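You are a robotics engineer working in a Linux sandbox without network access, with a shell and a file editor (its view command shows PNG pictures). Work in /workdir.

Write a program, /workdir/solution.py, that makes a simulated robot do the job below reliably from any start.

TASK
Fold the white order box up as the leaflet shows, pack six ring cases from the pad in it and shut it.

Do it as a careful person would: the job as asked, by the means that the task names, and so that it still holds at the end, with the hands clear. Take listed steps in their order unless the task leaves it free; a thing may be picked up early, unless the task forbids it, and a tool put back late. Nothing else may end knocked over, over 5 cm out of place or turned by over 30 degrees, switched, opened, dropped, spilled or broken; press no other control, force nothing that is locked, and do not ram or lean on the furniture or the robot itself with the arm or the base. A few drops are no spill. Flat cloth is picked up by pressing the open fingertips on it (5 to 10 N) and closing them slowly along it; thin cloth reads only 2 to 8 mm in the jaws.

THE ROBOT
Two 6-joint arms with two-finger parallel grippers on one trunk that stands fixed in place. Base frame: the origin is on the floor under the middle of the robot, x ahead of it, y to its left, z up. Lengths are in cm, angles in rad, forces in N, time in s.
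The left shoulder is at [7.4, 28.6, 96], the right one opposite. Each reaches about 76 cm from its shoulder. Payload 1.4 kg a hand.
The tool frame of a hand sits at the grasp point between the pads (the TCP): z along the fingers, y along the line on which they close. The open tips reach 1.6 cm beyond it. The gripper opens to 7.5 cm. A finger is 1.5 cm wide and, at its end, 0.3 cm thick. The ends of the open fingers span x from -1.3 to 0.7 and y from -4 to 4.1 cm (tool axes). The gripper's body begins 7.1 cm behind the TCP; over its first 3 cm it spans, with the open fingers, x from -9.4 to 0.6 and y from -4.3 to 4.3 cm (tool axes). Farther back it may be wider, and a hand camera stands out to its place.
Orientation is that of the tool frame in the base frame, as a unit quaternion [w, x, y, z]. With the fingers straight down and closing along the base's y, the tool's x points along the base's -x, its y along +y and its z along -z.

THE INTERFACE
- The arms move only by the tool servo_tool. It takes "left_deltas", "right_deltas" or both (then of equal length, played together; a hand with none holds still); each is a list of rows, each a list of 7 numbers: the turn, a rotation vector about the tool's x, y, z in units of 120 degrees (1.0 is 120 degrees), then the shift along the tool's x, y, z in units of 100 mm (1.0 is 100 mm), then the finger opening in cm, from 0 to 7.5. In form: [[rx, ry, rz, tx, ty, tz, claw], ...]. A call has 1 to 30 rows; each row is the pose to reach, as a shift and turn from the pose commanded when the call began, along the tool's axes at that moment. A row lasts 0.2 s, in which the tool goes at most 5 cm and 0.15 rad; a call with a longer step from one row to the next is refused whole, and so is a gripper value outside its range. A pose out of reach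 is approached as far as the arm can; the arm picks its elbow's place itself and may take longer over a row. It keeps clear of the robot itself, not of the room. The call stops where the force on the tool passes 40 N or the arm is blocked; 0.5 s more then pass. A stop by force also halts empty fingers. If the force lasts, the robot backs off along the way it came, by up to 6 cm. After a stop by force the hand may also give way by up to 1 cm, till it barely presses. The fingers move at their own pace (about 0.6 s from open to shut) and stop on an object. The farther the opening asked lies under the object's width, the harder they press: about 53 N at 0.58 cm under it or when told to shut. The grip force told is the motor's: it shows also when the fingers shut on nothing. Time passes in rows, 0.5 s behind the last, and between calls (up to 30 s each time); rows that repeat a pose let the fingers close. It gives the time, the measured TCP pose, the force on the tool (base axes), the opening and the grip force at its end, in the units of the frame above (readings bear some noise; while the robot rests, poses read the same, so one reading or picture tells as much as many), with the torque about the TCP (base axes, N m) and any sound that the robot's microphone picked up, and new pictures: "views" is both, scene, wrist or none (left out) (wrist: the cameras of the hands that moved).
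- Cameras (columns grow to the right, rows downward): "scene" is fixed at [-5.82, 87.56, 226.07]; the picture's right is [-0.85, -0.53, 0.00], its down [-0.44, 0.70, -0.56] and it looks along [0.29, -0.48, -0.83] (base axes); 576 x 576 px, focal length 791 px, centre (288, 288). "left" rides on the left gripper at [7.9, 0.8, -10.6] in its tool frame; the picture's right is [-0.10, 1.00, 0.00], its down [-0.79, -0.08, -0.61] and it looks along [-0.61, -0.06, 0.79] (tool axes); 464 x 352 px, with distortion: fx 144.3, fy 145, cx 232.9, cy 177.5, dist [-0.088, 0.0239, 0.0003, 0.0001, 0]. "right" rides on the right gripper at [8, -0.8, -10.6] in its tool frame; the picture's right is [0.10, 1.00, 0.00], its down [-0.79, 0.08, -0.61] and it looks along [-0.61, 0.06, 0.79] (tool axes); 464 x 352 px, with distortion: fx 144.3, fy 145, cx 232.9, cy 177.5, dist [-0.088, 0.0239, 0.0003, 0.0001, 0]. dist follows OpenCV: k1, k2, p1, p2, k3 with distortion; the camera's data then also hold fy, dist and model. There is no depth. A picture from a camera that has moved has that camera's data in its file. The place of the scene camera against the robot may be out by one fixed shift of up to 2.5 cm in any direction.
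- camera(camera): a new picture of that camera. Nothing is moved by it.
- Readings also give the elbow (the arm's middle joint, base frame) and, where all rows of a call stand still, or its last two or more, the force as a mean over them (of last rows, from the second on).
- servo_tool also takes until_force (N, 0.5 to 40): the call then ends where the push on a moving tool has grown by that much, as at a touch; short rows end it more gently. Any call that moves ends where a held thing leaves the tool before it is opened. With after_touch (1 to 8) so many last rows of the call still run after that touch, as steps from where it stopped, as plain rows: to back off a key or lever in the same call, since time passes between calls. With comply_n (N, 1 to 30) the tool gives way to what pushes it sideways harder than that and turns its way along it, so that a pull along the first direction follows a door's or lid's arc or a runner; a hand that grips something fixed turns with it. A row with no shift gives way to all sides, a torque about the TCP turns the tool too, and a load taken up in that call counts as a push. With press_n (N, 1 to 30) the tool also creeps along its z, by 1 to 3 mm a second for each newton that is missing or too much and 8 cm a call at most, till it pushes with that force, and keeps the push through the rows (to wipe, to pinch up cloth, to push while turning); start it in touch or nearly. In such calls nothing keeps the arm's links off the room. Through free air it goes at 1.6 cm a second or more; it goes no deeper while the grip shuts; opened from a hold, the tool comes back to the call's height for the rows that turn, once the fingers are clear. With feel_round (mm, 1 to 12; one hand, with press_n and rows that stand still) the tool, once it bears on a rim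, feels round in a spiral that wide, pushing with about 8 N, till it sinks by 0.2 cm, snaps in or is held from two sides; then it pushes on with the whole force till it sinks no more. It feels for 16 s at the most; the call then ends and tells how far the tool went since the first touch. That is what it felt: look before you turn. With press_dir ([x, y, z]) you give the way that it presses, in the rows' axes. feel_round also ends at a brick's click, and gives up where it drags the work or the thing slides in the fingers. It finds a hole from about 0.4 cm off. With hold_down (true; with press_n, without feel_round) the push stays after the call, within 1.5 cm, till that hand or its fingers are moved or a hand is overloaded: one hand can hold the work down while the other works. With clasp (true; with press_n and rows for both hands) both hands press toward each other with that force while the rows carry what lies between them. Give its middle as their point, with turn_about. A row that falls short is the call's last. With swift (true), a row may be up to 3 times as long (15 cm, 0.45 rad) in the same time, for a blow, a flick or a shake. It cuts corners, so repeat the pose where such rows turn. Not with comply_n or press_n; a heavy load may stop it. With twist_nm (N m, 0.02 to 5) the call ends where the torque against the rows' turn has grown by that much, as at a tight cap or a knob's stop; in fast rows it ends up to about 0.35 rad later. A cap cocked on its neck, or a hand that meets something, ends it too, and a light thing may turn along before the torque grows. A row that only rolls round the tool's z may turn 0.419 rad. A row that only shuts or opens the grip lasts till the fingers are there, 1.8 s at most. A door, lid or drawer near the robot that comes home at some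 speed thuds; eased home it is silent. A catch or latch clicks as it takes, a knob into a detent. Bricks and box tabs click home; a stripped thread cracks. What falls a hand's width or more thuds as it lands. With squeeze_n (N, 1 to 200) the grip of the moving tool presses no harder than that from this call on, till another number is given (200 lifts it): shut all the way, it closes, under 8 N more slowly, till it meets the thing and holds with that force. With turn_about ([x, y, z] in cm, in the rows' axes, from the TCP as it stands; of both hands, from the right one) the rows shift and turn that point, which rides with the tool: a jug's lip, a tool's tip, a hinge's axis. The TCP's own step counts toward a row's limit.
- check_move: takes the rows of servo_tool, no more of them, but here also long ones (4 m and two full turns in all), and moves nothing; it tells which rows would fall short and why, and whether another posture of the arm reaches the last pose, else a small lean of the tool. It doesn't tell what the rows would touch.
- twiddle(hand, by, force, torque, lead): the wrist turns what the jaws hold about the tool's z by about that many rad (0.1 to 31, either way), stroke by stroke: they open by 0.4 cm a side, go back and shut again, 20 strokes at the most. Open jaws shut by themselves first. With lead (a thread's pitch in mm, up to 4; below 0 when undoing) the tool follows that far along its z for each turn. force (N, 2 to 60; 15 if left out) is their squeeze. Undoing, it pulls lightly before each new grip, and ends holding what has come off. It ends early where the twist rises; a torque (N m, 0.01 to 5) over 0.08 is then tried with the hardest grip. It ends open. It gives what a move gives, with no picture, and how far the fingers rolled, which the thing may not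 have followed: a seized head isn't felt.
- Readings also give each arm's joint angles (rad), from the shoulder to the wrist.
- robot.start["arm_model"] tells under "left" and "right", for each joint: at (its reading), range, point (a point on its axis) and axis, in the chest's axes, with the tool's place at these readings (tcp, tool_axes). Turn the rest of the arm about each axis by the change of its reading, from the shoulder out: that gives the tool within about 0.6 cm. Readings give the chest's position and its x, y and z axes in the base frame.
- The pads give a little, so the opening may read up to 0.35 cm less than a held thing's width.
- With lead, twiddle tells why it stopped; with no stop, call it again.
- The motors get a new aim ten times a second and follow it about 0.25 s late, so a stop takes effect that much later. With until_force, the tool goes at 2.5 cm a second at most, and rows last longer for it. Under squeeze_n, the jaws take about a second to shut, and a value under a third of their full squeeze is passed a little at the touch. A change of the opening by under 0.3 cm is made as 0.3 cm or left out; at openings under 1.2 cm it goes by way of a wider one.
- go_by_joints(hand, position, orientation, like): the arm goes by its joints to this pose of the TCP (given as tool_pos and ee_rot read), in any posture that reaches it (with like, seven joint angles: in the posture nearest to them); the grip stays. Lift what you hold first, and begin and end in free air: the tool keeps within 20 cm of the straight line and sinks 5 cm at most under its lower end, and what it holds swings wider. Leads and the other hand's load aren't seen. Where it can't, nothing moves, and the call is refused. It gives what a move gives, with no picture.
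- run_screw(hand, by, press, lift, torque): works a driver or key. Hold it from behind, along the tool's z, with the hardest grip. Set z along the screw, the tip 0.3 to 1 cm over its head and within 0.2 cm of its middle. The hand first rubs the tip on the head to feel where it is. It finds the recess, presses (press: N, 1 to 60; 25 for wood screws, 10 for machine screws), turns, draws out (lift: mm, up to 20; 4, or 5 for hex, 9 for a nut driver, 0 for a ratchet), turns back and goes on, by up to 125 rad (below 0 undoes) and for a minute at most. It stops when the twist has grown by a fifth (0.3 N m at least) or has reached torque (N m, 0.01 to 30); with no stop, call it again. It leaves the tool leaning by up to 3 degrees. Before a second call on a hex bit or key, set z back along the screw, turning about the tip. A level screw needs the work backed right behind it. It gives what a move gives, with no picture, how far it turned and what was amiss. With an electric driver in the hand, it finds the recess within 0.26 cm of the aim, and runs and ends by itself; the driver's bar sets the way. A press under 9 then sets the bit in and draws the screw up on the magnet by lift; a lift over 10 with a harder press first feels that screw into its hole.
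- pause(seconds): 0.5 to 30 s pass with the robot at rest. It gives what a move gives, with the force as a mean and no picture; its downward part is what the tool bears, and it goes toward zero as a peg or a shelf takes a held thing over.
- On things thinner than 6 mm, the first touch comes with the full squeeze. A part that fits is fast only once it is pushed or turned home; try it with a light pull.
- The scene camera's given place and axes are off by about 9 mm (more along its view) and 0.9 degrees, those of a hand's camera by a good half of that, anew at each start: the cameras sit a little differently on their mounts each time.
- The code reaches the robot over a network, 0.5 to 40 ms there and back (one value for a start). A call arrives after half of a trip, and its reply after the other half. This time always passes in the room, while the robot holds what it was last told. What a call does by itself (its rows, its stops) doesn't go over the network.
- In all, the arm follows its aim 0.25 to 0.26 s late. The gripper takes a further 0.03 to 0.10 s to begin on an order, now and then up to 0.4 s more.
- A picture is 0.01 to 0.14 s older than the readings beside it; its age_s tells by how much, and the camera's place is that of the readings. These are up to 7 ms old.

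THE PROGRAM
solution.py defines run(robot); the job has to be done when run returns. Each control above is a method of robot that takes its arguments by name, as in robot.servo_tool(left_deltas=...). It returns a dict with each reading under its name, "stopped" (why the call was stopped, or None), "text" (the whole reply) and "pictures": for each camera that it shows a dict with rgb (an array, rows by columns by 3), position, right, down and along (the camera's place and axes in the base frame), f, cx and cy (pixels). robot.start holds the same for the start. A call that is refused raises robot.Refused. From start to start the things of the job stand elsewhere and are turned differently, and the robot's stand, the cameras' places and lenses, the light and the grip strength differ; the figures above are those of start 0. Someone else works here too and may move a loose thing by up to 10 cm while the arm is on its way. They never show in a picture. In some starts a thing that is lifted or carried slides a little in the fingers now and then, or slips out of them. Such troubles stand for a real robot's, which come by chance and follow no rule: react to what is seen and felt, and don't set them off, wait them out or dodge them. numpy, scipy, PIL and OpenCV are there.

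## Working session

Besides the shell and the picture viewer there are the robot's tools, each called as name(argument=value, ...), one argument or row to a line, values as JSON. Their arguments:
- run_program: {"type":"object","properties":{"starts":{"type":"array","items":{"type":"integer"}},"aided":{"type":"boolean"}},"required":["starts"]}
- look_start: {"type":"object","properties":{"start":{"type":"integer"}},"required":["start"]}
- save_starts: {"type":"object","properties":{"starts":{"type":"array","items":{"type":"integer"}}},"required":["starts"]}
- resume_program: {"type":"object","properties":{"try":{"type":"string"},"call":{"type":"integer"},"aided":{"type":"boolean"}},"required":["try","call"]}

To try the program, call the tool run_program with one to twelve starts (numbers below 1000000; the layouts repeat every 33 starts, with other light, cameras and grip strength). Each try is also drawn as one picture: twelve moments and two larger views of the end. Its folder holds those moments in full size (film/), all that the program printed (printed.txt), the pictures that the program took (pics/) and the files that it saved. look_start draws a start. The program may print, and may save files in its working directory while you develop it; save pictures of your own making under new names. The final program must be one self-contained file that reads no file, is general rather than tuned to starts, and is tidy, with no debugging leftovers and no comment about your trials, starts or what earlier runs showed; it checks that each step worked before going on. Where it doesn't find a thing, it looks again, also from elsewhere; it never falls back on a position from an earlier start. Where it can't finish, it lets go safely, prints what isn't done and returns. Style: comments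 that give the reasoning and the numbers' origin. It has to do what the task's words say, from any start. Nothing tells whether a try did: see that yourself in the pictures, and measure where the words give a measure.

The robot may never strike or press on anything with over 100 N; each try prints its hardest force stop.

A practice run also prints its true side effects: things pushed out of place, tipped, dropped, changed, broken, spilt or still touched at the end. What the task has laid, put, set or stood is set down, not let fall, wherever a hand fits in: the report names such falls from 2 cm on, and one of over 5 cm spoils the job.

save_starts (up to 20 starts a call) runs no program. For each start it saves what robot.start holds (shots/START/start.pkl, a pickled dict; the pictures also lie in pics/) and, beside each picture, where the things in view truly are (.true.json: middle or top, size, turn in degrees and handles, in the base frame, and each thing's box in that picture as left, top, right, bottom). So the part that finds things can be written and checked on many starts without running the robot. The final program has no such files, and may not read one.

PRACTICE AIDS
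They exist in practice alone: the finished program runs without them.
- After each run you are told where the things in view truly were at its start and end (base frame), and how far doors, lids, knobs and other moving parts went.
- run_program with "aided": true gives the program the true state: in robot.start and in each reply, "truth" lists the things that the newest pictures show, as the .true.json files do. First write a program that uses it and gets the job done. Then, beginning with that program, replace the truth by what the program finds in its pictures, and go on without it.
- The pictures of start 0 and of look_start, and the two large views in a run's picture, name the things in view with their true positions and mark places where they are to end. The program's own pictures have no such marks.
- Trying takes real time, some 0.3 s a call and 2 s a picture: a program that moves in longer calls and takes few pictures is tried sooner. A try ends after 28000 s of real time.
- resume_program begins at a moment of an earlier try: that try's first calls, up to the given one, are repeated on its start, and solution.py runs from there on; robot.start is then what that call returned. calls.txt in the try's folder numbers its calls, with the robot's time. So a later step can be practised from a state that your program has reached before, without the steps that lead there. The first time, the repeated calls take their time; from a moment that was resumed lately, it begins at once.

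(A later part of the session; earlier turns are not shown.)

```bash
cd /workdir && cat src/d_crease.py src/g_lid.py
```

```text
# ------------------------------------------------------------------------------------------- creases

INNER, MIDDLE, OUTER = 1, 0, -1

# name: middle of the crease, the way out along the flat panel, the panel's width
LEVEL_CREASES = {
    'left side': ((-SIDE_X, 0), (-1, 0), SIDE_WIDTH), 'right side': ((SIDE_X, 0), (1, 0), SIDE_WIDTH),
    'left lid wing': ((-WING_X, 22), (-1, 0), WING_WIDTH), 'right lid wing': ((WING_X, 22), (1, 0), WING_WIDTH),
    'lid flap': ((0, FLAP_Y), (0, 1), FLAP_END - FLAP_Y),
    'inner wall': ((0, INNER_Y), (0, -1), INNER_Y - INNER_END),
    'front wall': ((0, FRONT_Y), (0, -1), FRONT_Y - INNER_END)}


class Crease:
    """Poses of a hand in the upright plane across a level crease.

    u runs from the crease out along the flat panel, z up from the table. The fingers close in that plane.
    A positive lean lifts the outer finger: the hand's body leans in over the box.
    """

    def __init__(self, arm, box, name, flip, along=0.0, slant=0.0):
        self.arm, self.box, self.name, self.flip, self.along, self.slant = arm, box, name, flip, along, slant
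        self.middle, self.way_out, self.width = LEVEL_CREASES[name]

    @property
    def out(self):
        return self.box.axes @ [*self.way_out, 0]

    @property
    def origin(self):
        return self.box.at(*self.middle) + self.along * np.cross(UP, self.out)

    @property
    def angle(self):
        return self.box.angles[self.name]

    def pose(self, u, z, lean, gap, finger=INNER, press=0.0, on=None, inward=0.0):
        """Waypoint with the end of `finger` at (u, z), pushing down and inward through the finger `on`."""
        out = self.out
        closing = out * cos(lean) + UP * sin(lean)
        R = tool_axes(out * sin(lean) - UP * cos(lean), self.flip * closing) @ turn([0, -np.radians(self.slant), 0])
        middle = self.origin + out * u + UP * z + closing * finger * gap / 2
        at = middle - closing * (finger if on is None else on) * (gap + CARD) / 2
        return self.arm.aim(middle, R, gap, -press * UP - inward * out, at)

    def now(self):
        """u and z of the inner finger's end, and the lean, as read."""
        middle, R = self.arm.tip()
        closing = self.flip * R[:, 1]
        inner = middle - closing * self.arm.width / 2 - self.origin
        return inner @ self.out, inner[2], np.degrees(np.arcsin(closing[2]))

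    def hover(self):
        return self.pose(1, 9, 0, OPEN, MIDDLE)

    def leaning(self, lean):
        """The fingers shut on the raised panel, leaning it in."""
        return self.pose(-3.5 * sin(lean), 3.5 * cos(lean), lean, 0, press=4)

    def most_lean(self, limit=40):
        """How far the hand can lean in over this crease; below 0 if it cannot work here at all."""
        if min(map(self.arm.slack, (self.hover(), self.pose(0, CARD, -1, 6, press=21, inward=3)))) < 0.02:
            return -1
        for lean in range(2, limit + 1, 2):
            if min(map(self.arm.slack, (self.leaning(lean), self.pose(0, CARD, lean, 4.5, press=21)))) < 0.02:
                return lean - 2
        return limit


def creases(arm, box, name, slants=(0,)):
    """The places along a crease, and the ways round, at which a hand may work."""
    # A finger widens to 10 cm on one side. Between standing ears or wings the hand keeps to the other side.
    if name == 'lid flap' or 'side' in name and box.angles[name.replace('side', 'back ear')] > 30:
        shifts = (3.5,)
    else:
        shifts = (0, -5, 5) if 'side' in name else (0, -2, 2)
    flips = (int(np.sign(LEVEL_CREASES[name][0][0])),) if 'wing' in name else (1, -1)     # away from the flap
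    return [Crease(arm, box, name, flip, flip * shift, slant) for slant in slants for shift in shifts for flip in flips]


def best_crease(rig, box, name, lean, slants=(0,)):
    """The crease as the left hand can lean over it most freely; it has to allow `lean` and lie on the table."""
    arm = rig.left
    options = [(c.most_lean(56), c) for c in creases(arm, box, name, slants) if c.origin[0] > max(rig.nearest, rig.edge + 1.5)]
    options = sorted((option for option in options if option[0] >= lean),
                     key=lambda o: 0.1 * abs(o[1].along) + 0.2 * abs(o[1].slant) - o[0] - 10 * min(arm.slack(o[1].hover()), 0.3))
    return need(next((c for most, c in options[:6] if rig.clear(arm, [c.hover(), c.leaning(most)])), None), f'the {name}')


def lift(rig, box, name):
    """Start a flat panel: pinch it between its edge and a fingertip pressed on it, and tip it up.

    The pinch is only as hard as the pressed fingertip's friction, hence the firm press and the push inward.
    """
    c, press = best_crease(rig, box, name, 22), 21
    edge = c.width * cos(c.angle)
    wide, tight, top = edge + 1.2, edge - 0.5, c.most_lean(50)

    def astride(z, gap, share=0.0):
        tilt = 2.5 - np.degrees(np.arcsin(CARD / gap))        # one finger stands on the card, one beside it
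        return c.pose(edge + 0.9 - (wide - gap) / 2, z, tilt, gap, OUTER, share * press, 0.3, 3 * (share > 0))

    rig.travel(c.arm, c.hover())
    if rig.move(c.arm, *[astride(z, wide) for z in (2.5, 1.5, 1.5, 0.7, 0.1)],
                *[astride(0, wide, share) for share in (0.35, 0.7, 1, 1)], *[astride(0, tight, 1)] * 3):
        u, _, tilt = c.now()
        hold = edge - c.arm.width               # from the crease to the inner finger

        def raised(angle, gap, force):
            return c.pose(u + hold * (cos(angle) - 1) - CARD / 2 * sin(angle),
                          hold * sin(angle) + CARD / 2 * (1 + cos(angle)), angle + tilt, gap, press=force)

        way = [*[raised(a, tight, press) for a in [*np.arange(1, top, 7), *[top] * 4]],
               raised(top, tight + 1, press / 3), c.pose(u - 0.5, 1.2, top / 2, OPEN)]
        rig.move(c.arm, *[w for w in way if c.arm.slack(w) > -0.02] or [c.arm.sent])
    rig.fly(c.arm, c.pose(-1.5, 2.5, 0, OPEN), c.hover())


def clamp(rig, c, bite=3.6):
    """Close the fingers on a raised panel so that it stands up between them. Gives the fingers' height."""
    L, angle = c.width, min(c.angle, 90)
    edge, bite = L * cos(angle), min(L * sin(max(angle, 8)), L - 1.3, bite)
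    middle = max(edge - 2.95, 0.5 * edge)       # the outer finger comes down 0.8 cm or more outside the edge
    if angle < 35:                              # a low edge needs the fingers right down on the table
        way = [c.pose(middle, z, -3, OPEN, MIDDLE) for z in (4, 1.5, 0.8, 0.2)]
        way += [c.pose(middle, CARD / 2, -3, OPEN, MIDDLE, press) for press in (3.5, 7, 10)]
        way += [c.pose(edge - gap, CARD, -2.3, gap, press=10, on=0.3) for gap in (6, 5)]
    else:
        low = max(0.6, L * sin(angle) - bite)
        way = [c.pose(middle, low + z, 0, OPEN, MIDDLE) for z in (4.4, 2, 0.5, 0)]
        way += [c.pose(edge + CARD / 2, low, 0, gap, OUTER) for gap in (6, 5)]
    for gap in (4.4, 3.8, 3.2, 2.6, 2.1, 1.7, 1.3, 0.9, 0.6, 0.3):
        # The edge stays where it met the outer pad, so the hand rises as the panel does.
        up = max(angle, np.degrees(np.arctan2(bite + CARD, gap - CARD)))
        way += [c.pose(L * cos(up) + CARD / 2, max(0, L * sin(up) - bite), 0, gap, OUTER, 5 * (angle < 35), INNER)]
    way += [c.pose(0, L - bite + 0.6 * (angle < 35), 0, 0)] * 3 + [c.pose(0, L - bite, 0, 0)]
    rig.travel(c.arm, c.hover())
    rig.move(c.arm, *way) or rig.move(c.arm, *way[-6:])
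    c.box.angles[c.name] = max(c.angle, 48)
    return L - bite


def unclamp(rig, c, height):
    """Let the panel spring back between the opening fingers, following it so that it doesn't shove the box."""
    way = []
    for angle in np.linspace(90, c.angle, 5):
        gap = CARD + max(0, c.width * sin(angle) - height) * cos(angle) / sin(angle)
        way += [c.pose(c.width * cos(angle) + CARD / 2, height, 0, gap, OUTER)]
    edge = c.width * cos(angle)
    rig.fly(c.arm, *way, *[c.pose(edge + u, height, 0, gap, OUTER) for u, gap in ((0.6, 4), (1.2, 6), (1.2, 6))], c.hover())


def stand(rig, box, name):
    """Set a raised panel upright. One that was folded right over before then stays so."""
    options = creases(rig.left, box, name)
    if name in SIDES:                           # a shallow grip clears the ears
        options += [Crease(rig.left, box, name, flip) for flip in (1, -1)]
    options = [c for c in options if c.most_lean(2) >= 0 and c.origin[0] > rig.nearest - 2]
    c, folded = min(need(options, f'the {name}'), key=lambda c: abs(c.along)), box.angles[name] > 50
    height = clamp(rig, c, 2)
    if folded:
        box.angles[name] = 85
    unclamp(rig, c, height)


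def lean_over(rig, c, bite, lean):
    """Clamp a raised panel and lean it in. Gives the fingers' height and the way that they took."""
    height = clamp(rig, c, bite)
    way = [c.pose(-height * sin(a), height * cos(a), a, 0, press=a / 15) for a in np.linspace(0, lean, 8)]
    rig.move(c.arm, *way)
    return height, way


def overbend(rig, box, name, least_lean=34):
    """Fold a raised panel right over onto the card, since a crease springs back to 0.57 of its angle.

    The jaws lean it in as far as the wrist allows. Then they open a little and the outer fingertip presses it
    down, steeply enough for friction to keep the box in place. The same way leads back.
    """
    c = best_crease(rig, box, name, least_lean, (0, 12, -12, 22, -22))
    most = c.most_lean(54)
    height, leaning = lean_over(rig, c, 1.5 if 'side' in name else 1.2, most)
    u, z, lean = c.now()
    r = min(z / cos(lean), height)              # from the crease to the fingertips, as the panel truly sits
    hinge = u + r * sin(lean)

    def at(angle, force, gap):
        return c.pose(hinge + r * cos(angle), CARD / 2 + r * sin(angle), most, gap, OUTER, force, inward=force / 10)

    # Done in a hurry, the fingertip shoves the box away. The crease goes on yielding for some seconds.
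    ajar = CARD + 0.2 + (c.width - r) * sin(72 - most)
    way = [at(90 + most, 7, 0), at(90 + most, 9, 0), at(90 + most, 10, ajar), at(125 + most / 2, 11, ajar), at(165, 13, ajar)]
    way = [w for w in way if c.arm.slack(w) > -0.02] or [c.arm.sent]
    rig.move(c.arm, *np.repeat(way, 3, 0), *way[-1:] * 15)
    report('pressed', rig, c, most)
    rig.move(c.arm, *np.repeat(way[-2:0:-1], 2, 0), *leaning[::-1])
    box.angles[name] = 90
    unclamp(rig, c, height)


def carry(rig, box, path):
    """Take the box by a raised side wall and slide it through the places in `path`."""
    def way(c, height):
        # Raised a little, the card drags less.
        return [Crease(c.arm, place, c.name, c.flip, c.along).pose(0, height + 0.6, 0, 0) for place in path]

    options = [c for name in SIDES for c in creases(rig.left, box, name) if c.angle > 6 and c.origin[0] > rig.nearest - 3]
    c = need(next((c for c in sorted(options, key=lambda c: (c.angle < 35, abs(c.along), -c.arm.slack(c.hover())))
                   if c.most_lean(2) >= 0 and rig.clear(c.arm, way(c, 0) + way(c, 8)[-1:])), None), 'a side wall')
    height = clamp(rig, c)
    rig.move(c.arm, *way(c, height), *way(c, height)[-1:] * 2)
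    box.x, box.y, box.yaw = path[-1].x, path[-1].y, path[-1].yaw
    unclamp(rig, c, height)


# ----------------------------------------------------------------------------------------------- lid

def bend_flap(rig, box, lean):
    """Lean the lid's flap in, past upright."""
    c = best_crease(rig, box, 'lid flap', 44)
    height, leaning = lean_over(rig, c, 2, min(lean, c.most_lean(56)))
    rig.move(c.arm, *leaning[-1:] * 10)
    report('pressed', rig, c, lean)
    rig.move(c.arm, *leaning[::-1])
    box.angles['lid flap'] = 68
    unclamp(rig, c, height)


def roll_onto(rig, box, name):
    """Start a flat wing: take the lid by its flap and roll the whole box over onto the wing, which stays on the table."""
    arm, s = rig.left, np.sign(LEVEL_CREASES[name][0][0])
    pivot = box.at(s * WING_X, 22)
    need(box.at(s * (WING_X + 3), 22)[0] > rig.edge, f'the {name}')

    def rolled(c, angle):
        tip, R = arm.tip(c.pose(0, c.width - 2.8, 0, 0))
        roll = turn(s * np.radians(angle) * box.axes[:, 1])
        return arm.aim(pivot + roll @ (tip - pivot), roll @ R, 0, -min(6, angle / 2) * UP, box.at(s * 12, 25))

    def most(c):
        if min(map(arm.slack, (c.hover(), c.pose(0, 1, 0, 0)))) < 0.05:
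            return -1
        return next((a - 5 for a in range(5, 56, 5) if arm.slack(rolled(c, a)) < 0.05), 55)

    slants = (0, 10, -10, 20, -20, 30, -30, 37, -37)
    c = max((Crease(arm, box, 'lid flap', flip, -s * 3, slant) for slant in slants for flip in (1, -1)), key=most)
    way = [rolled(c, angle) for angle in np.linspace(0, most(c), 10)]
    need(most(c) >= 35 and rig.clear(arm, way), f'the {name}')
    height = clamp(rig, c, 2.8)
    rig.move(arm, *way, *way[-1:] * 6, *way[::-1])
    unclamp(rig, c, height)


def start_lid(rig, box):
    """Take the lid by its flap and lift its end off the table."""
    c = best_crease(rig, box, 'lid flap', 44)
    height, most = c.width - 2, c.most_lean(58)

    def at(angle, lean, gap=0.0, out=0.0):
        R, t = box.folded({'back wall': 0.7 * angle, 'lid': 0.3 * angle}).panel_poses()['lid']
        hinge = R @ [0, FLAP_Y, CARD / 2] + t - c.origin
        r = height + out
        return c.pose(hinge @ c.out - r * sin(lean), hinge[2] + r * cos(lean), lean, gap, OUTER, -angle / 60)

    way = [w for w in (at(angle, angle) for angle in np.linspace(0, most, 10)) if c.arm.slack(w) > 0.02]
    with holding_floor(rig, rig.right, box, 2, 15):
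        clamp(rig, c, 2)
        rig.move(c.arm, *way, *way[-1:] * 6, *[at(angle, lean) for angle, lean in ((40, 40), (30, 32), (22, 26), (18, 22), (18, 22))])
        rig.fly(c.arm, at(18, 10, 1.5), at(18, 0, 2.5, 1), at(18, 0, 4, 2), at(18, 0, 4, 4),
                c.pose(1, 14, 0, 4), c.pose(5, 14, 0, 0))
    box.angles |= {'back wall': 6, 'lid': 0}


def on_lid(arm, box, back, lid, d, lean=45, push=0.0, off=0.0):
    """Waypoint with the shut fingers on the lid's outside, d from its crease, for these angles of the creases."""
    R = hand_axes(box, -22, lean, 0)
    tip, _, normal = touch_from_behind(box.folded({'back wall': back, 'lid': lid}), 'lid', (0, LID_Y + d), R)
    return arm.aim(tip - off * normal, R, 0, push * normal, tip)


def behind_lid(arm, box, Y, z, lean):
    return arm.aim(box.at(0, Y, z), hand_axes(box, -22, lean, 0), 0)


def standing_lid(arm, box):
    """Waypoints that come down behind the lid, get under its end and swing it upright."""
    back, lid = max(box.angles['back wall'], 6), max(box.angles['lid'], 3)
    _, Y, z = box.local(arm.tip(on_lid(arm, box, back, lid, 13, off=0.7))[0])
    z, Y_free = max(z, 0.7), max(Y + 6, 22)
    way = [behind_lid(arm, box, Y_free, max(z + 6, 12), 20), behind_lid(arm, box, Y + 4.5, z + 0.5, 45), behind_lid(arm, box, Y, z, 45)]
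    steps = [(b, l, 13, 0.8) for b, l in np.linspace([back, lid], [max(back, 58), max(lid, 20)], 8)[1:]]
    steps += [(max(back, b), max(lid, 22), d, push) for b, d, push in ((66, 11.5, 1), (75, 10, 1.2), (84, 8, 1.5))]
    return way + [on_lid(arm, box, b, l, d, push=push) for b, l, d, push in steps]


def raise_back(rig, box):
    """Crease the back wall by pushing it against the ears. The hand then waits behind the lid, which stays half open."""
    arm = rig.left
    way = standing_lid(arm, box) + [on_lid(arm, box, 90, 25, d, push=push) for d, push in ((6, 2), (4, 2.5), *[(3, 3.5)] * 8)]
    away = [behind_lid(arm, box, *place) for place in ((10, 7, 45), (15, 7, 45), (20, 7, 45), (26, 10, 35), (29, 16, 20))]
    with holding_floor(rig, rig.right, box, 2, 15):
        need(rig.clear(arm, way + away), 'the lid')
        rig.travel(arm, way[0])
        rig.move(arm, *way[1:])
        rig.fly(arm, *away)
    box.angles |= {'back wall': 40, 'lid': 12}


def shut_lid(rig, box):
    """Push the lid over at its middle, which keeps the back wall up, and tuck the flap in with the other hand.

    That hand first steadies the box by the front wall's top.
    """
    left, right = rig.arms
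    flap = box.angles['lid flap']

    def lowered(*steps):
        return [on_lid(left, box, 90, lid, d, np.interp(lid, [30, 84], [42, 20]), push) for lid, d, push in steps]

    def tucking(R):
        def on_flap(lid, angle, r, off=0.0):
            shape = box.folded({'back wall': 90, 'lid': lid, 'lid flap': angle})
            tip, _, normal = touch_from_behind(shape, 'lid flap', (-2, FLAP_Y + r), R)
            return right.aim(tip - off * normal, R, 0, (angle - flap) / 20 * normal)

        spot, push = box.at(-2, FRONT_Y + 0.2, 5.2), 0.15 * box.axes[:, 1] - UP
        return [[right.aim(spot + z * UP, R, 0) for z in (8, 3, 1.5, 0.8, 0.3)] + [right.aim(spot, R, 0, f * push) for f in (0, 4, 8, 12, 15)],
                [right.aim(spot, R, 0, f * push) for f in (8, 2)] +
                [right.aim(box.at(-2, Y, z), R, 0) for Y, z in ((-9, 5.6), (-12, 7), (-12, 9))] +
                [on_flap(66, flap, 3.7, 1.5)],
                [on_flap(66, angle, r) for angle, r in np.linspace([flap, 3.7], [118, 3.2], 6)],
                [on_flap(71, 116, 3)], [on_flap(76, 116, 2.3)], [right.aim(box.at(-2, Y, z), R, 0) for Y, z in ((-9, 6.5), (-13, 10))]]

    options = (tucking(hand_axes(box, x, y, plate)) for y in (-40, -50) for x in (0, -10, -20, -30) for plate in (0, -30))
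    steady, aside, tuck, lower, lowest, away = need(next((ways for ways in options if rig.clear(right, sum(ways, []))), None), 'the lid flap')
    over = standing_lid(left, box)
    over += lowered(*[step for step in ((30, 8.5, 1.8), (40, 9, 1.9), (48, 9, 2), (56, 9, 2), (62, 9, 2), (65, 9, 2))
                      if step[0] > min(60, box.angles['lid'])])
    home = lowered((90, 9, 5), (90, 9, 8), (90, 9, 10))
    need(rig.clear(left, over + home), 'the lid')
    rig.travel(right, steady[0])
    rig.move(right, *steady[1:])
    rig.travel(left, over[0])
    for arm, way in ((left, over[1:]), (right, aside), (right, tuck), (left, lowered((70, 9, 2.5))), (right, lower),
                     (left, lowered((75, 9, 3))), (right, lowest), (left, lowered((81, 9, 4))), (right, away), (left, lowered((86, 9, 4)))):
        rig.move(arm, *np.repeat(way, 3, 0))
        report('tuck', rig, box, way is aside or way is tuck or way is lowest or way is away)
    # The finger is 5.7 cm up if the flap has gone in and 7.6 cm if it stands on the wall, where it would be crushed.
    if box.local(left.tip()[0])[2] < 6.9:
        rig.move(left, *np.repeat(home, 3, 0))
        box.angles |= {'back wall': 90, 'lid': 90, 'lid flap': 90}
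    rig.park(right, left)
```

```bash
cd /workdir && cat src/j_job.py src/h_pack.py
```

```text
# ----------------------------------------------------------------------------------------------- job

class Job:
    """The steps of the leaflet, each checked in pictures and repeated where it has not worked."""

    def __init__(self, rig):
        self.rig, self.left, self.right = rig, rig.left, rig.right
        self.box = self.pad = self.farthest = None
        self.home = 14                          # the y at which the box suits both arms best
        self.loose = SIDES + STRIP[1:]          # the creases that are being worked on
        self.seen = False                       # whether the box was looked at since it was last touched
        self.locked = False                     # whether the front wall is home
        self.unsuited = {}                      # for each step, the places where it was out of reach after all

    # ---- looking

    def fit(self, views, loose):
        """The box as some views show it, and the share of its edges that they confirm.

        At the right place that is 0.35 to 0.75, by the light and the camera. At a wrong one it stays under 0.35.
        """
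        clues, boxes = [Clues(view, self.farthest) for view in views], []
        for reach, swing in ((4, 12), (13, 30)):
            boxes += [follow(self.box, clues, loose, reach, swing)]
            if 'front wall' in loose and self.rig.clicks:
                boxes += [follow(self.box.folded(LOCKED), clues, BACK_EARS, reach, swing)]
            box = max(boxes, key=lambda box: sum(clue.score(box, PANELS) for clue in clues))
            share, count = agreement(box, clues)
            report('fit', self.box, box, loose, share, count)
            if share > 0.4 and count > 40 * len(views):
                break
        return box, share * (count > 40 * len(views))

    def look(self, arm=None):
        """Find the box and the angles of its loose creases. What is doubtful or unexpected has to be seen twice."""
        if self.seen:
            return self.box.angles
        if not arm:
            arm = self.left
            self.rig.park(self.right)
        views, earlier = [], None
        for pair in islice(outlooks(self.rig, arm, self.box, self.loose), 6):
            for waypoint in pair:
                self.rig.travel(arm, waypoint)
                views += [self.rig.view(arm)]
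            keep('look', views[-2:], self.box)
            box, share = self.fit(views[-2:], self.loose)
            if share > 0.4 and apart(box, self.box) < 3.5 and all(abs(box.angles[n] - self.box.angles[n]) < 35 for n in PANELS):
                self.box, self.seen = box, True
            elif share > 0.3 and earlier and apart(box, earlier) < 1.5:
                self.box = self.box.moved(box.x, box.y, box.yaw)
                self.box, self.seen = self.fit(views[-4:], self.loose)[0], True
            if self.seen:
                return self.box.angles
            earlier = box if share > 0.3 else None
        raise Trouble('the box is not to be seen')

    def look_for_pad(self):
        """Find the pad's outline, which the box has to keep off."""
        views = []
        for y in (-12, -27, -42, 3, 18):
            views += [overview(self.rig, self.right, np.array([max(38, self.rig.edge + 11), y, TABLE + 19]))]
            self.pad = find_pad(views, self.rig.edge)
            if len(views) > 1 and self.pad is not None:
                log('pad', self.pad.round(1).tolist())
                return self.rig.park(self.right)
        raise Trouble('the pad is not to be seen')

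    # ---- making room

    def room(self, box):
        """How far the box could move toward the pad, and how far away from the robot."""
        points = box.rim()
        rim = np.concatenate([np.linspace(a, b, 25) for a, b in zip(self.pad, np.roll(self.pad, 1, 0))])
        low = points[points[:, 2] < TABLE + 3.6, None, :2] - rim              # lower than the cases' tops
        # Behind the box stands its leaflet. The table is taken to be free only as far as the blank lay, or 57 cm.
        return np.min(low[..., 1], where=abs(low[..., 0]) < 2, initial=99), self.farthest - points[:, 0].max()

    def suits(self, box, steps, margin):
        to_pad, to_leaflet = self.room(box)
        if to_pad < self.pad_room - 1.5 * (1 - margin) or to_leaflet < 1.5 * (margin - 1) or box.x < self.rig.edge + 6:
            return False
        if min(box.y - self.home, to_pad - self.pad_room) > 4:        # other things stand at the table's left end
            return False
        try:
            for step in steps:
                step(Rehearsal(self.rig, margin), box.folded({}))
        except OutOfReach:
            return False
        return True

    @property
    def pad_room(self):
        return 1.6 if self.locked else 4     # until the front is locked a hand works in front of it

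    def best_place(self, steps, unsuited):
        """The place nearest to the usual one at which the steps can be done."""
        usual, places = max(41, self.rig.edge + 9.5), []
        for x, yaw in product(usual + np.arange(-6, 9.1, 1.5), range(-32, 33, 8)):
            least = self.home - self.room(self.box.moved(x, self.home, yaw))[0] + self.pad_room + 0.01
            places += [self.box.moved(x, y, yaw) for y in {max(y, least) for y in (self.home - 6, self.home)}]
        places = [box for box in places if all(apart(box, other) > 2.5 for other in unsuited)]
        places.sort(key=lambda box: abs(box.x - usual) + 0.4 * abs(box.y - self.home) + 0.15 * abs(box.yaw))
        return need(next((box for margin in (1, 0.3) for box in places if self.suits(box, steps, margin)), None), 'every place for the box')

    def slide_to(self, goal):
        """Slide the box to a place, or a part of the way."""
        box = self.box
        if box.yaw - goal.yaw > 70:             # a half turn goes by stages, with the lid passing on the robot's side
            goal = box.moved(self.rig.edge + 16, max(box.y, self.home), box.yaw - 60)
        path = []
        for place in np.linspace([box.x, box.y, box.yaw], [goal.x, goal.y, goal.yaw], 3 + int(apart(box, goal)))[1:]:
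            path += [box.moved(*place)]
            path[-1].y += np.clip(1 - self.room(path[-1])[0], 0, len(path))
        handles = sorted(SIDES, key=lambda name: -box.angles[name])
        for step in [partial(carry, path=path)] + [partial(lift, name=name) for name in handles if box.angles[name] < 12] + [
                partial(carry, path=path[:len(path) // 2])]:
            try:
                return step(self.rig, box)
            except OutOfReach:
                continue
        raise Trouble('the box cannot be moved')

    def place(self, *steps, unsuited=()):
        """Bring the box to where these steps can be done, unless it is there."""
        for _ in range(10):
            self.rig.park(self.right, self.left)
            if all(apart(self.box, other) > 1.2 for other in unsuited) and self.suits(self.box, steps, 0):
                return
            goal = self.best_place(steps, unsuited)
            log('place', self.box.x, self.box.y, self.box.yaw, '->', goal.x, goal.y, goal.yaw)
            self.look()
            self.slide_to(goal)
            self.seen = False
            self.look()
        raise Trouble('the box could not be put in a place to work at')

    def place_for_folding(self, names, *steps):
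        """The less the hand can lean over a panel, the more it drags the box instead of folding the panel."""
        try:
            self.place(*[partial(overbend, name=name, least_lean=48) for name in names], *steps)
        except OutOfReach:
            self.place(*[partial(overbend, name=name) for name in names], *steps)

    def attempt(self, step, **options):
        """Do a step. If it turns out to be out of reach, move the box instead."""
        self.seen = False
        try:
            step(self.rig, self.box, **options)
            return True
        except OutOfReach as why:
            log('  cannot', step.__name__, why)
            unsuited = self.unsuited.setdefault((step, str(options)), [])
            unsuited += [self.box.folded({})]
            self.place(partial(step, **options), unsuited=unsuited)
            return False

    # ---- the leaflet's steps

    def start_panel(self, name, goal):
        """Get a flat panel off the table, up to an angle of `goal`."""
        for _ in range(10):
            angle = self.look()[name]
            if angle > goal:
                return
            self.attempt(stand if angle > 9 else roll_onto if name in WINGS else lift, name=name)
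        raise Trouble(f'the {name} does not come off the table')

    def fold_square(self, name, goal):
        """Fold a panel until it rests about square."""
        for _ in range(8):
            self.start_panel(name, 15)
            if self.box.angles[name] > goal:
                return
            self.place_for_folding([name])
            goal -= 1.5 * self.attempt(overbend, name=name)       # further tries gain less and less
        raise Trouble(f'the {name} does not stay up')

    def set_ears(self, names, goal):
        for slack in (0, 0, 0, 2, 4, 6, 8, 10):
            angles = self.look()
            open_ones = [name for name in names if angles[name] < goal - slack]
            if not open_ones:
                return
            self.attempt(fold_ears, names=open_ones)
        raise Trouble('the ears do not stay folded in')

    def close_front(self):
        """Roll the front strip over the ears. The sides have to stand square, or the ears' tops wedge in the fold."""
        self.loose = SIDES + FRONT_EARS + BACK_EARS + STRIP
        upright = dict.fromkeys(SIDES, 84)
        for _ in range(16):
            angles = self.look()
            leaning = [name for name in SIDES if angles[name] < upright[name]]
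            if angles['front wall'] > 75:       # unless it is locked, it springs back to about 50
                self.box, self.locked = self.box.folded(LOCKED), True
                return
            if min(angles[name] for name in FRONT_EARS) < 65:
                self.set_ears(FRONT_EARS, 74)
            elif leaning:                       # folding an ear pulls its side wall outward
                for name in leaning:
                    upright[name] -= 3 * self.attempt(stand, name=name)
            elif sum(angles[name] for name in STRIP) < 9:
                self.attempt(lift, name='inner wall')
            else:
                self.attempt(raise_front if angles['front wall'] < 32 else lock_front)
        raise Trouble('the front wall does not lock')

    def fold_flap(self):
        """The flap has to rest near 70 degrees. Flatter, it cannot be tucked in. Squarer, it does not keep the lid shut."""
        self.start_panel('lid flap', 30)
        lean = 40
        for goal in (64, 64, 62, 60, 55):
            if self.attempt(bend_flap, lean=lean):
                if self.look()['lid flap'] > goal:
                    return
                lean += min(12, 1.5 * (69 - self.box.angles['lid flap']))
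        raise Trouble('the lid flap does not stay up')

    def raise_lid(self):
        def all_at_the_lid(rig, box):
            for step in (start_lid, raise_back, packing_plan, shut_lid):
                step(rig, box)

        for goal in (84, 90, 93):
            self.set_ears(BACK_EARS, goal)      # the back wall would jam on them
            self.place(all_at_the_lid)
            for _ in range(4):
                angles = self.look()
                if angles['back wall'] + angles['lid'] < 2.5:
                    if self.attempt(start_lid):
                        self.loose = BACK_EARS + COVER
                elif self.attempt(raise_back):
                    break
            if self.look(self.right)['back wall'] > 25:
                return
        raise Trouble('the back wall does not stay up')

    def fold_tray(self):
        self.place_for_folding(SIDES, partial(lift, name='inner wall'))
        for name in sorted(SIDES, key=lambda name: -self.box.angles[name]):
            self.loose += [ear for ear in FRONT_EARS + BACK_EARS if PANELS[ear][0] == name]
            self.fold_square(name, 86)
        self.start_panel('inner wall', 10)
        self.set_ears(BACK_EARS, 86)
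        self.set_ears(FRONT_EARS, 76)
        self.close_front()

    def fold_cover(self):
        self.loose, self.seen, self.home = BACK_EARS + WINGS + ['lid flap'], False, 11
        at_the_flap = partial(lift, name='lid flap'), partial(bend_flap, lean=44)
        try:
            self.place_for_folding(WINGS, *at_the_flap, *[partial(roll_onto, name=name) for name in WINGS])
        except OutOfReach:
            self.place(*at_the_flap)
        self.fold_flap()
        for name in WINGS:
            self.start_panel(name, 9)
        for name in WINGS:
            self.fold_square(name, 83)
        log('WINGS DONE')
        self.home = 4
        self.raise_lid()

    # ---- packing and shutting

    def cases_in(self, view):
        """The ring cases that a view shows in the box and those outside it, each as centre and yaw."""
        inside, outside = [], []
        for centre, yaw, score in find_cases(view):
            X, Y, _ = self.box.local(centre)
            off_pad = -cv2.pointPolygonTest(self.pad, centre[:2].tolist(), True)
            if abs(X) < SIDE_X and abs(Y) < BACK_Y:
                inside += [(centre, yaw)]
            elif off_pad < 1 or score > 0.6 and (off_pad < 12 or np.hypot(X, Y) < 25):        # other things are blue, too
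                outside += [(centre, yaw)]
        return inside, outside

    def next_case(self):
        """The case outside the box that is nearest to the arm, so that the hand's camera passes over none."""
        middle = np.r_[self.pad.mean(0), TABLE + 17]
        for point in (middle - [7, 0, 0], middle + [-12, 10, 0], middle + [2, -6, 0], self.box.at(-8, -14, 19), self.box.at(8, -12, 19)):
            cases = self.cases_in(overview(self.rig, self.right, point))[1]
            if cases:
                return min(cases, key=lambda case: np.linalg.norm(case[0] - self.right.root))

    def pack_one(self, centre, yaw, index):
        """Try to bring a case to the place with this index. True if it was held until it stood there."""
        rig, arm = self.rig, self.right
        for _ in range(3):                      # look again from close by, in case it has been moved
            heading, slant, there = choose_grip(arm, centre, yaw, packing_plan(rig, self.box)[index][2])
            rig.travel(arm, case_grip(arm, centre, heading, slant, OPEN, 7))
            cases = self.cases_in(rig.view(arm))[1]
            if not cases:
                return False
            before, (centre, yaw) = centre, min(cases, key=lambda case: np.linalg.norm(case[0] - centre))
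            if np.linalg.norm(centre - before) < 2:
                break
        heading, slant, there = choose_grip(arm, centre, yaw, packing_plan(rig, self.box)[index][2])
        report('case', centre, yaw, heading, slant, there)
        if not pick_case(rig, centre, heading, slant):
            return False
        for rise in (6.2, 7.5, 6.2):
            place, heading, _ = packing_plan(rig, self.box)[index]
            rig.travel(arm, case_grip(arm, place, heading, there, CASE - 0.4, rise))
            if not holds_case(arm):
                return False
            before, view = self.box, rig.view(arm)
            keep('over', [view], self.box)
            box, share = self.fit([view], [])
            if share > 0.3 and apart(box, before) < 1:          # two views found it better than this one can
                break
            self.box = box if share > 0.4 else before
        set_case(rig, *packing_plan(rig, self.box)[index][:2], there)
        return True

    def count_cases(self):
        """The centres of the cases in the box."""
        self.seen = False
        self.look(self.right)
        views = [overview(self.rig, self.right, self.box.at(X, -1, 17)) for X in (7, 1)]
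        keep('count', views, self.box)
        centres = []
        for centre, _ in sum((self.cases_in(view)[0] for view in views), []):
            if all(np.linalg.norm(centre - other) > 3 for other in centres):
                centres += [centre]
        return centres

    def pack(self):
        free, set_down, self.loose = list(range(6)), 0, COVER
        for _ in range(14):
            case = self.next_case()
            if case and free and self.pack_one(*case, free[0]):
                free, set_down = free[1:], set_down + 1
                if free:
                    continue
            centres = self.count_cases()        # one may have slipped from the fingers into the box
            log('count', [self.box.local(centre)[:2].round(1).tolist() for centre in centres])
            if len(centres) >= 6 or set_down >= 6 and not case:
                return
            free = [i for i, (place, *_) in enumerate(packing_plan(self.rig, self.box))
                    if all(abs(self.box.axes.T @ (centre - place)).max() > 4.3 for centre in centres)]
        raise Trouble('not all six ring cases are in the box')

    def shut(self):
        for _ in range(4):
            self.rig.park(self.right)
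            shut_lid(self.rig, self.box)
            self.seen = False
            angles = self.look(self.right)
            if min(angles['back wall'], angles['lid']) > 80:
                return
        raise Trouble('the lid does not stay shut')

    def prepare(self):
        self.box = survey(self.rig)
        self.look_for_pad()
        self.farthest = 0
        self.farthest = max(57, self.rig.edge + 31, -self.room(self.box)[1])


def apart(a, b):
    """How far, roughly, the walls of one box are from those of another."""
    return np.hypot(a.x - b.x, a.y - b.y) + abs(a.yaw - b.yaw) / 4


def main(robot):
    job = Job(Rig(robot))
    stages = [('finding the things', job.prepare), ('folding the tray', job.fold_tray), ('folding the lid', job.fold_cover),
              ('packing', job.pack), ('shutting', job.shut)]
    try:
        while stages:
            stages[0][1]()
            log('DONE', stages[0][0])
            stages.pop(0)
    except (Trouble, robot.Refused) as trouble:
        print(f'Not done: {", ".join(name for name, _ in stages)}, because {trouble}.')
    for arm in job.rig.arms:
        try:
            job.rig.park(arm)
        except (Trouble, robot.Refused) as trouble:
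            print(f'The {arm.name} hand is not parked, because {trouble}.')


# ------------------------------------------------------------------------------------------- packing
# Two rows of three, farthest from the arm first. The fingers close across the rows, or across the columns where the
# arm reaches better that way, and there are 2 cm for them. Slanted by 20 degrees or more they clear the walls.

PLANS = [(0, [(X, Y) for Y in (3.3, -2.9) for X in (5.5, 0, -5.5)], (20, 25, 30, 35)),
         (90, [(X, Y) for Y in (3.4, -2.2) for X in (5.9, 0, -5.9)], (20, 25, 30, 35, 40))]


def case_grip(arm, centre, yaw, slant, opening, rise=0.0, press=0.0):
    """Waypoint with the fingers on two faces of a case, slanting back toward the robot."""
    R = yawed(yaw) @ turn([0, -np.radians(slant), 0]) @ DOWN
    return arm.aim(centre + 0.3 * R[:, 2] + rise * UP, R, opening, -press * UP)


def in_reach(arm, centre, yaw, slant):
    return min(arm.slack(case_grip(arm, centre, yaw, slant, 5, rise)) for rise in (0, 7)) > 0.04


def packing_plan(rig, box):
    """For each place in the box: its centre, the hand's yaw there and the slants that reach it."""
    for heading, places, slants in PLANS:
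        centres, yaw = [box.at(*place, CARD + CASE_HEIGHT / 2) for place in places], box.yaw + heading
        plan = [(centre, yaw, [slant for slant in slants if in_reach(rig.right, centre, yaw, slant)]) for centre in centres]
        if all(slants for *_, slants in plan):
            return plan
    raise OutOfReach('the inside of the box is out of reach')


def choose_grip(arm, centre, yaw, slants):
    """The hand's yaw and slant at a case, and its slant in the box. Where these differ the case is set down on an edge."""
    yaws = sorted(((yaw + 45) % 90 - 45 + quarter for quarter in (-90, 0, 90)), key=lambda a: abs(a - 15))[:2]
    options = [(a + twist, slant, there) for a in yaws for twist in (0, -12, 12) for slant in range(20, 55, 5) for there in slants
               if abs(slant - there) <= 15 and in_reach(arm, centre, a + twist, slant)]
    return min(need(options, 'a ring case'),
               key=lambda o: 3 * abs(o[1] - o[2]) + o[1] + 2 * abs((o[0] - yaw + 45) % 90 - 45) + abs(o[0] - 15) / 20)


def pick_case(rig, centre, yaw, slant):
    """Grip a case and lift it just clear of the walls. True if it is in the fingers then."""
    arm = rig.right
    grip = partial(case_grip, arm, centre, yaw, slant)
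    rig.travel(arm, grip(6.4, 5))
    if rig.move(arm, *[grip(6.4, rise) for rise in (3, 1.8, 0.7, 0, 0)], *[grip(CASE - 0.4)] * 4) and holds_case(arm):
        rig.move(arm, *[grip(CASE - 0.4, rise) for rise in (1, 3, 5.5)])
        if holds_case(arm):
            return True
    rig.fly(arm, np.r_[arm.sent[:6], 6.4], grip(6.4, 7))
    return False


def holds_case(arm):
    return arm.grip > 4 and abs(arm.width - CASE) < 0.5


def set_case(rig, centre, yaw, slant):
    """Lower the held case onto the box's floor and let go."""
    grip = partial(case_grip, rig.right, centre, yaw, slant)
    rig.move(rig.right, *[grip(CASE - 0.4, rise) for rise in (4, 2, 0.8, 0.3)], *[grip(CASE - 0.4, 0, 2)] * 2)
    rig.fly(rig.right, *[grip(CASE + 0.7, rise) for rise in (0, 0, 1, 3, 5, 7)])
```

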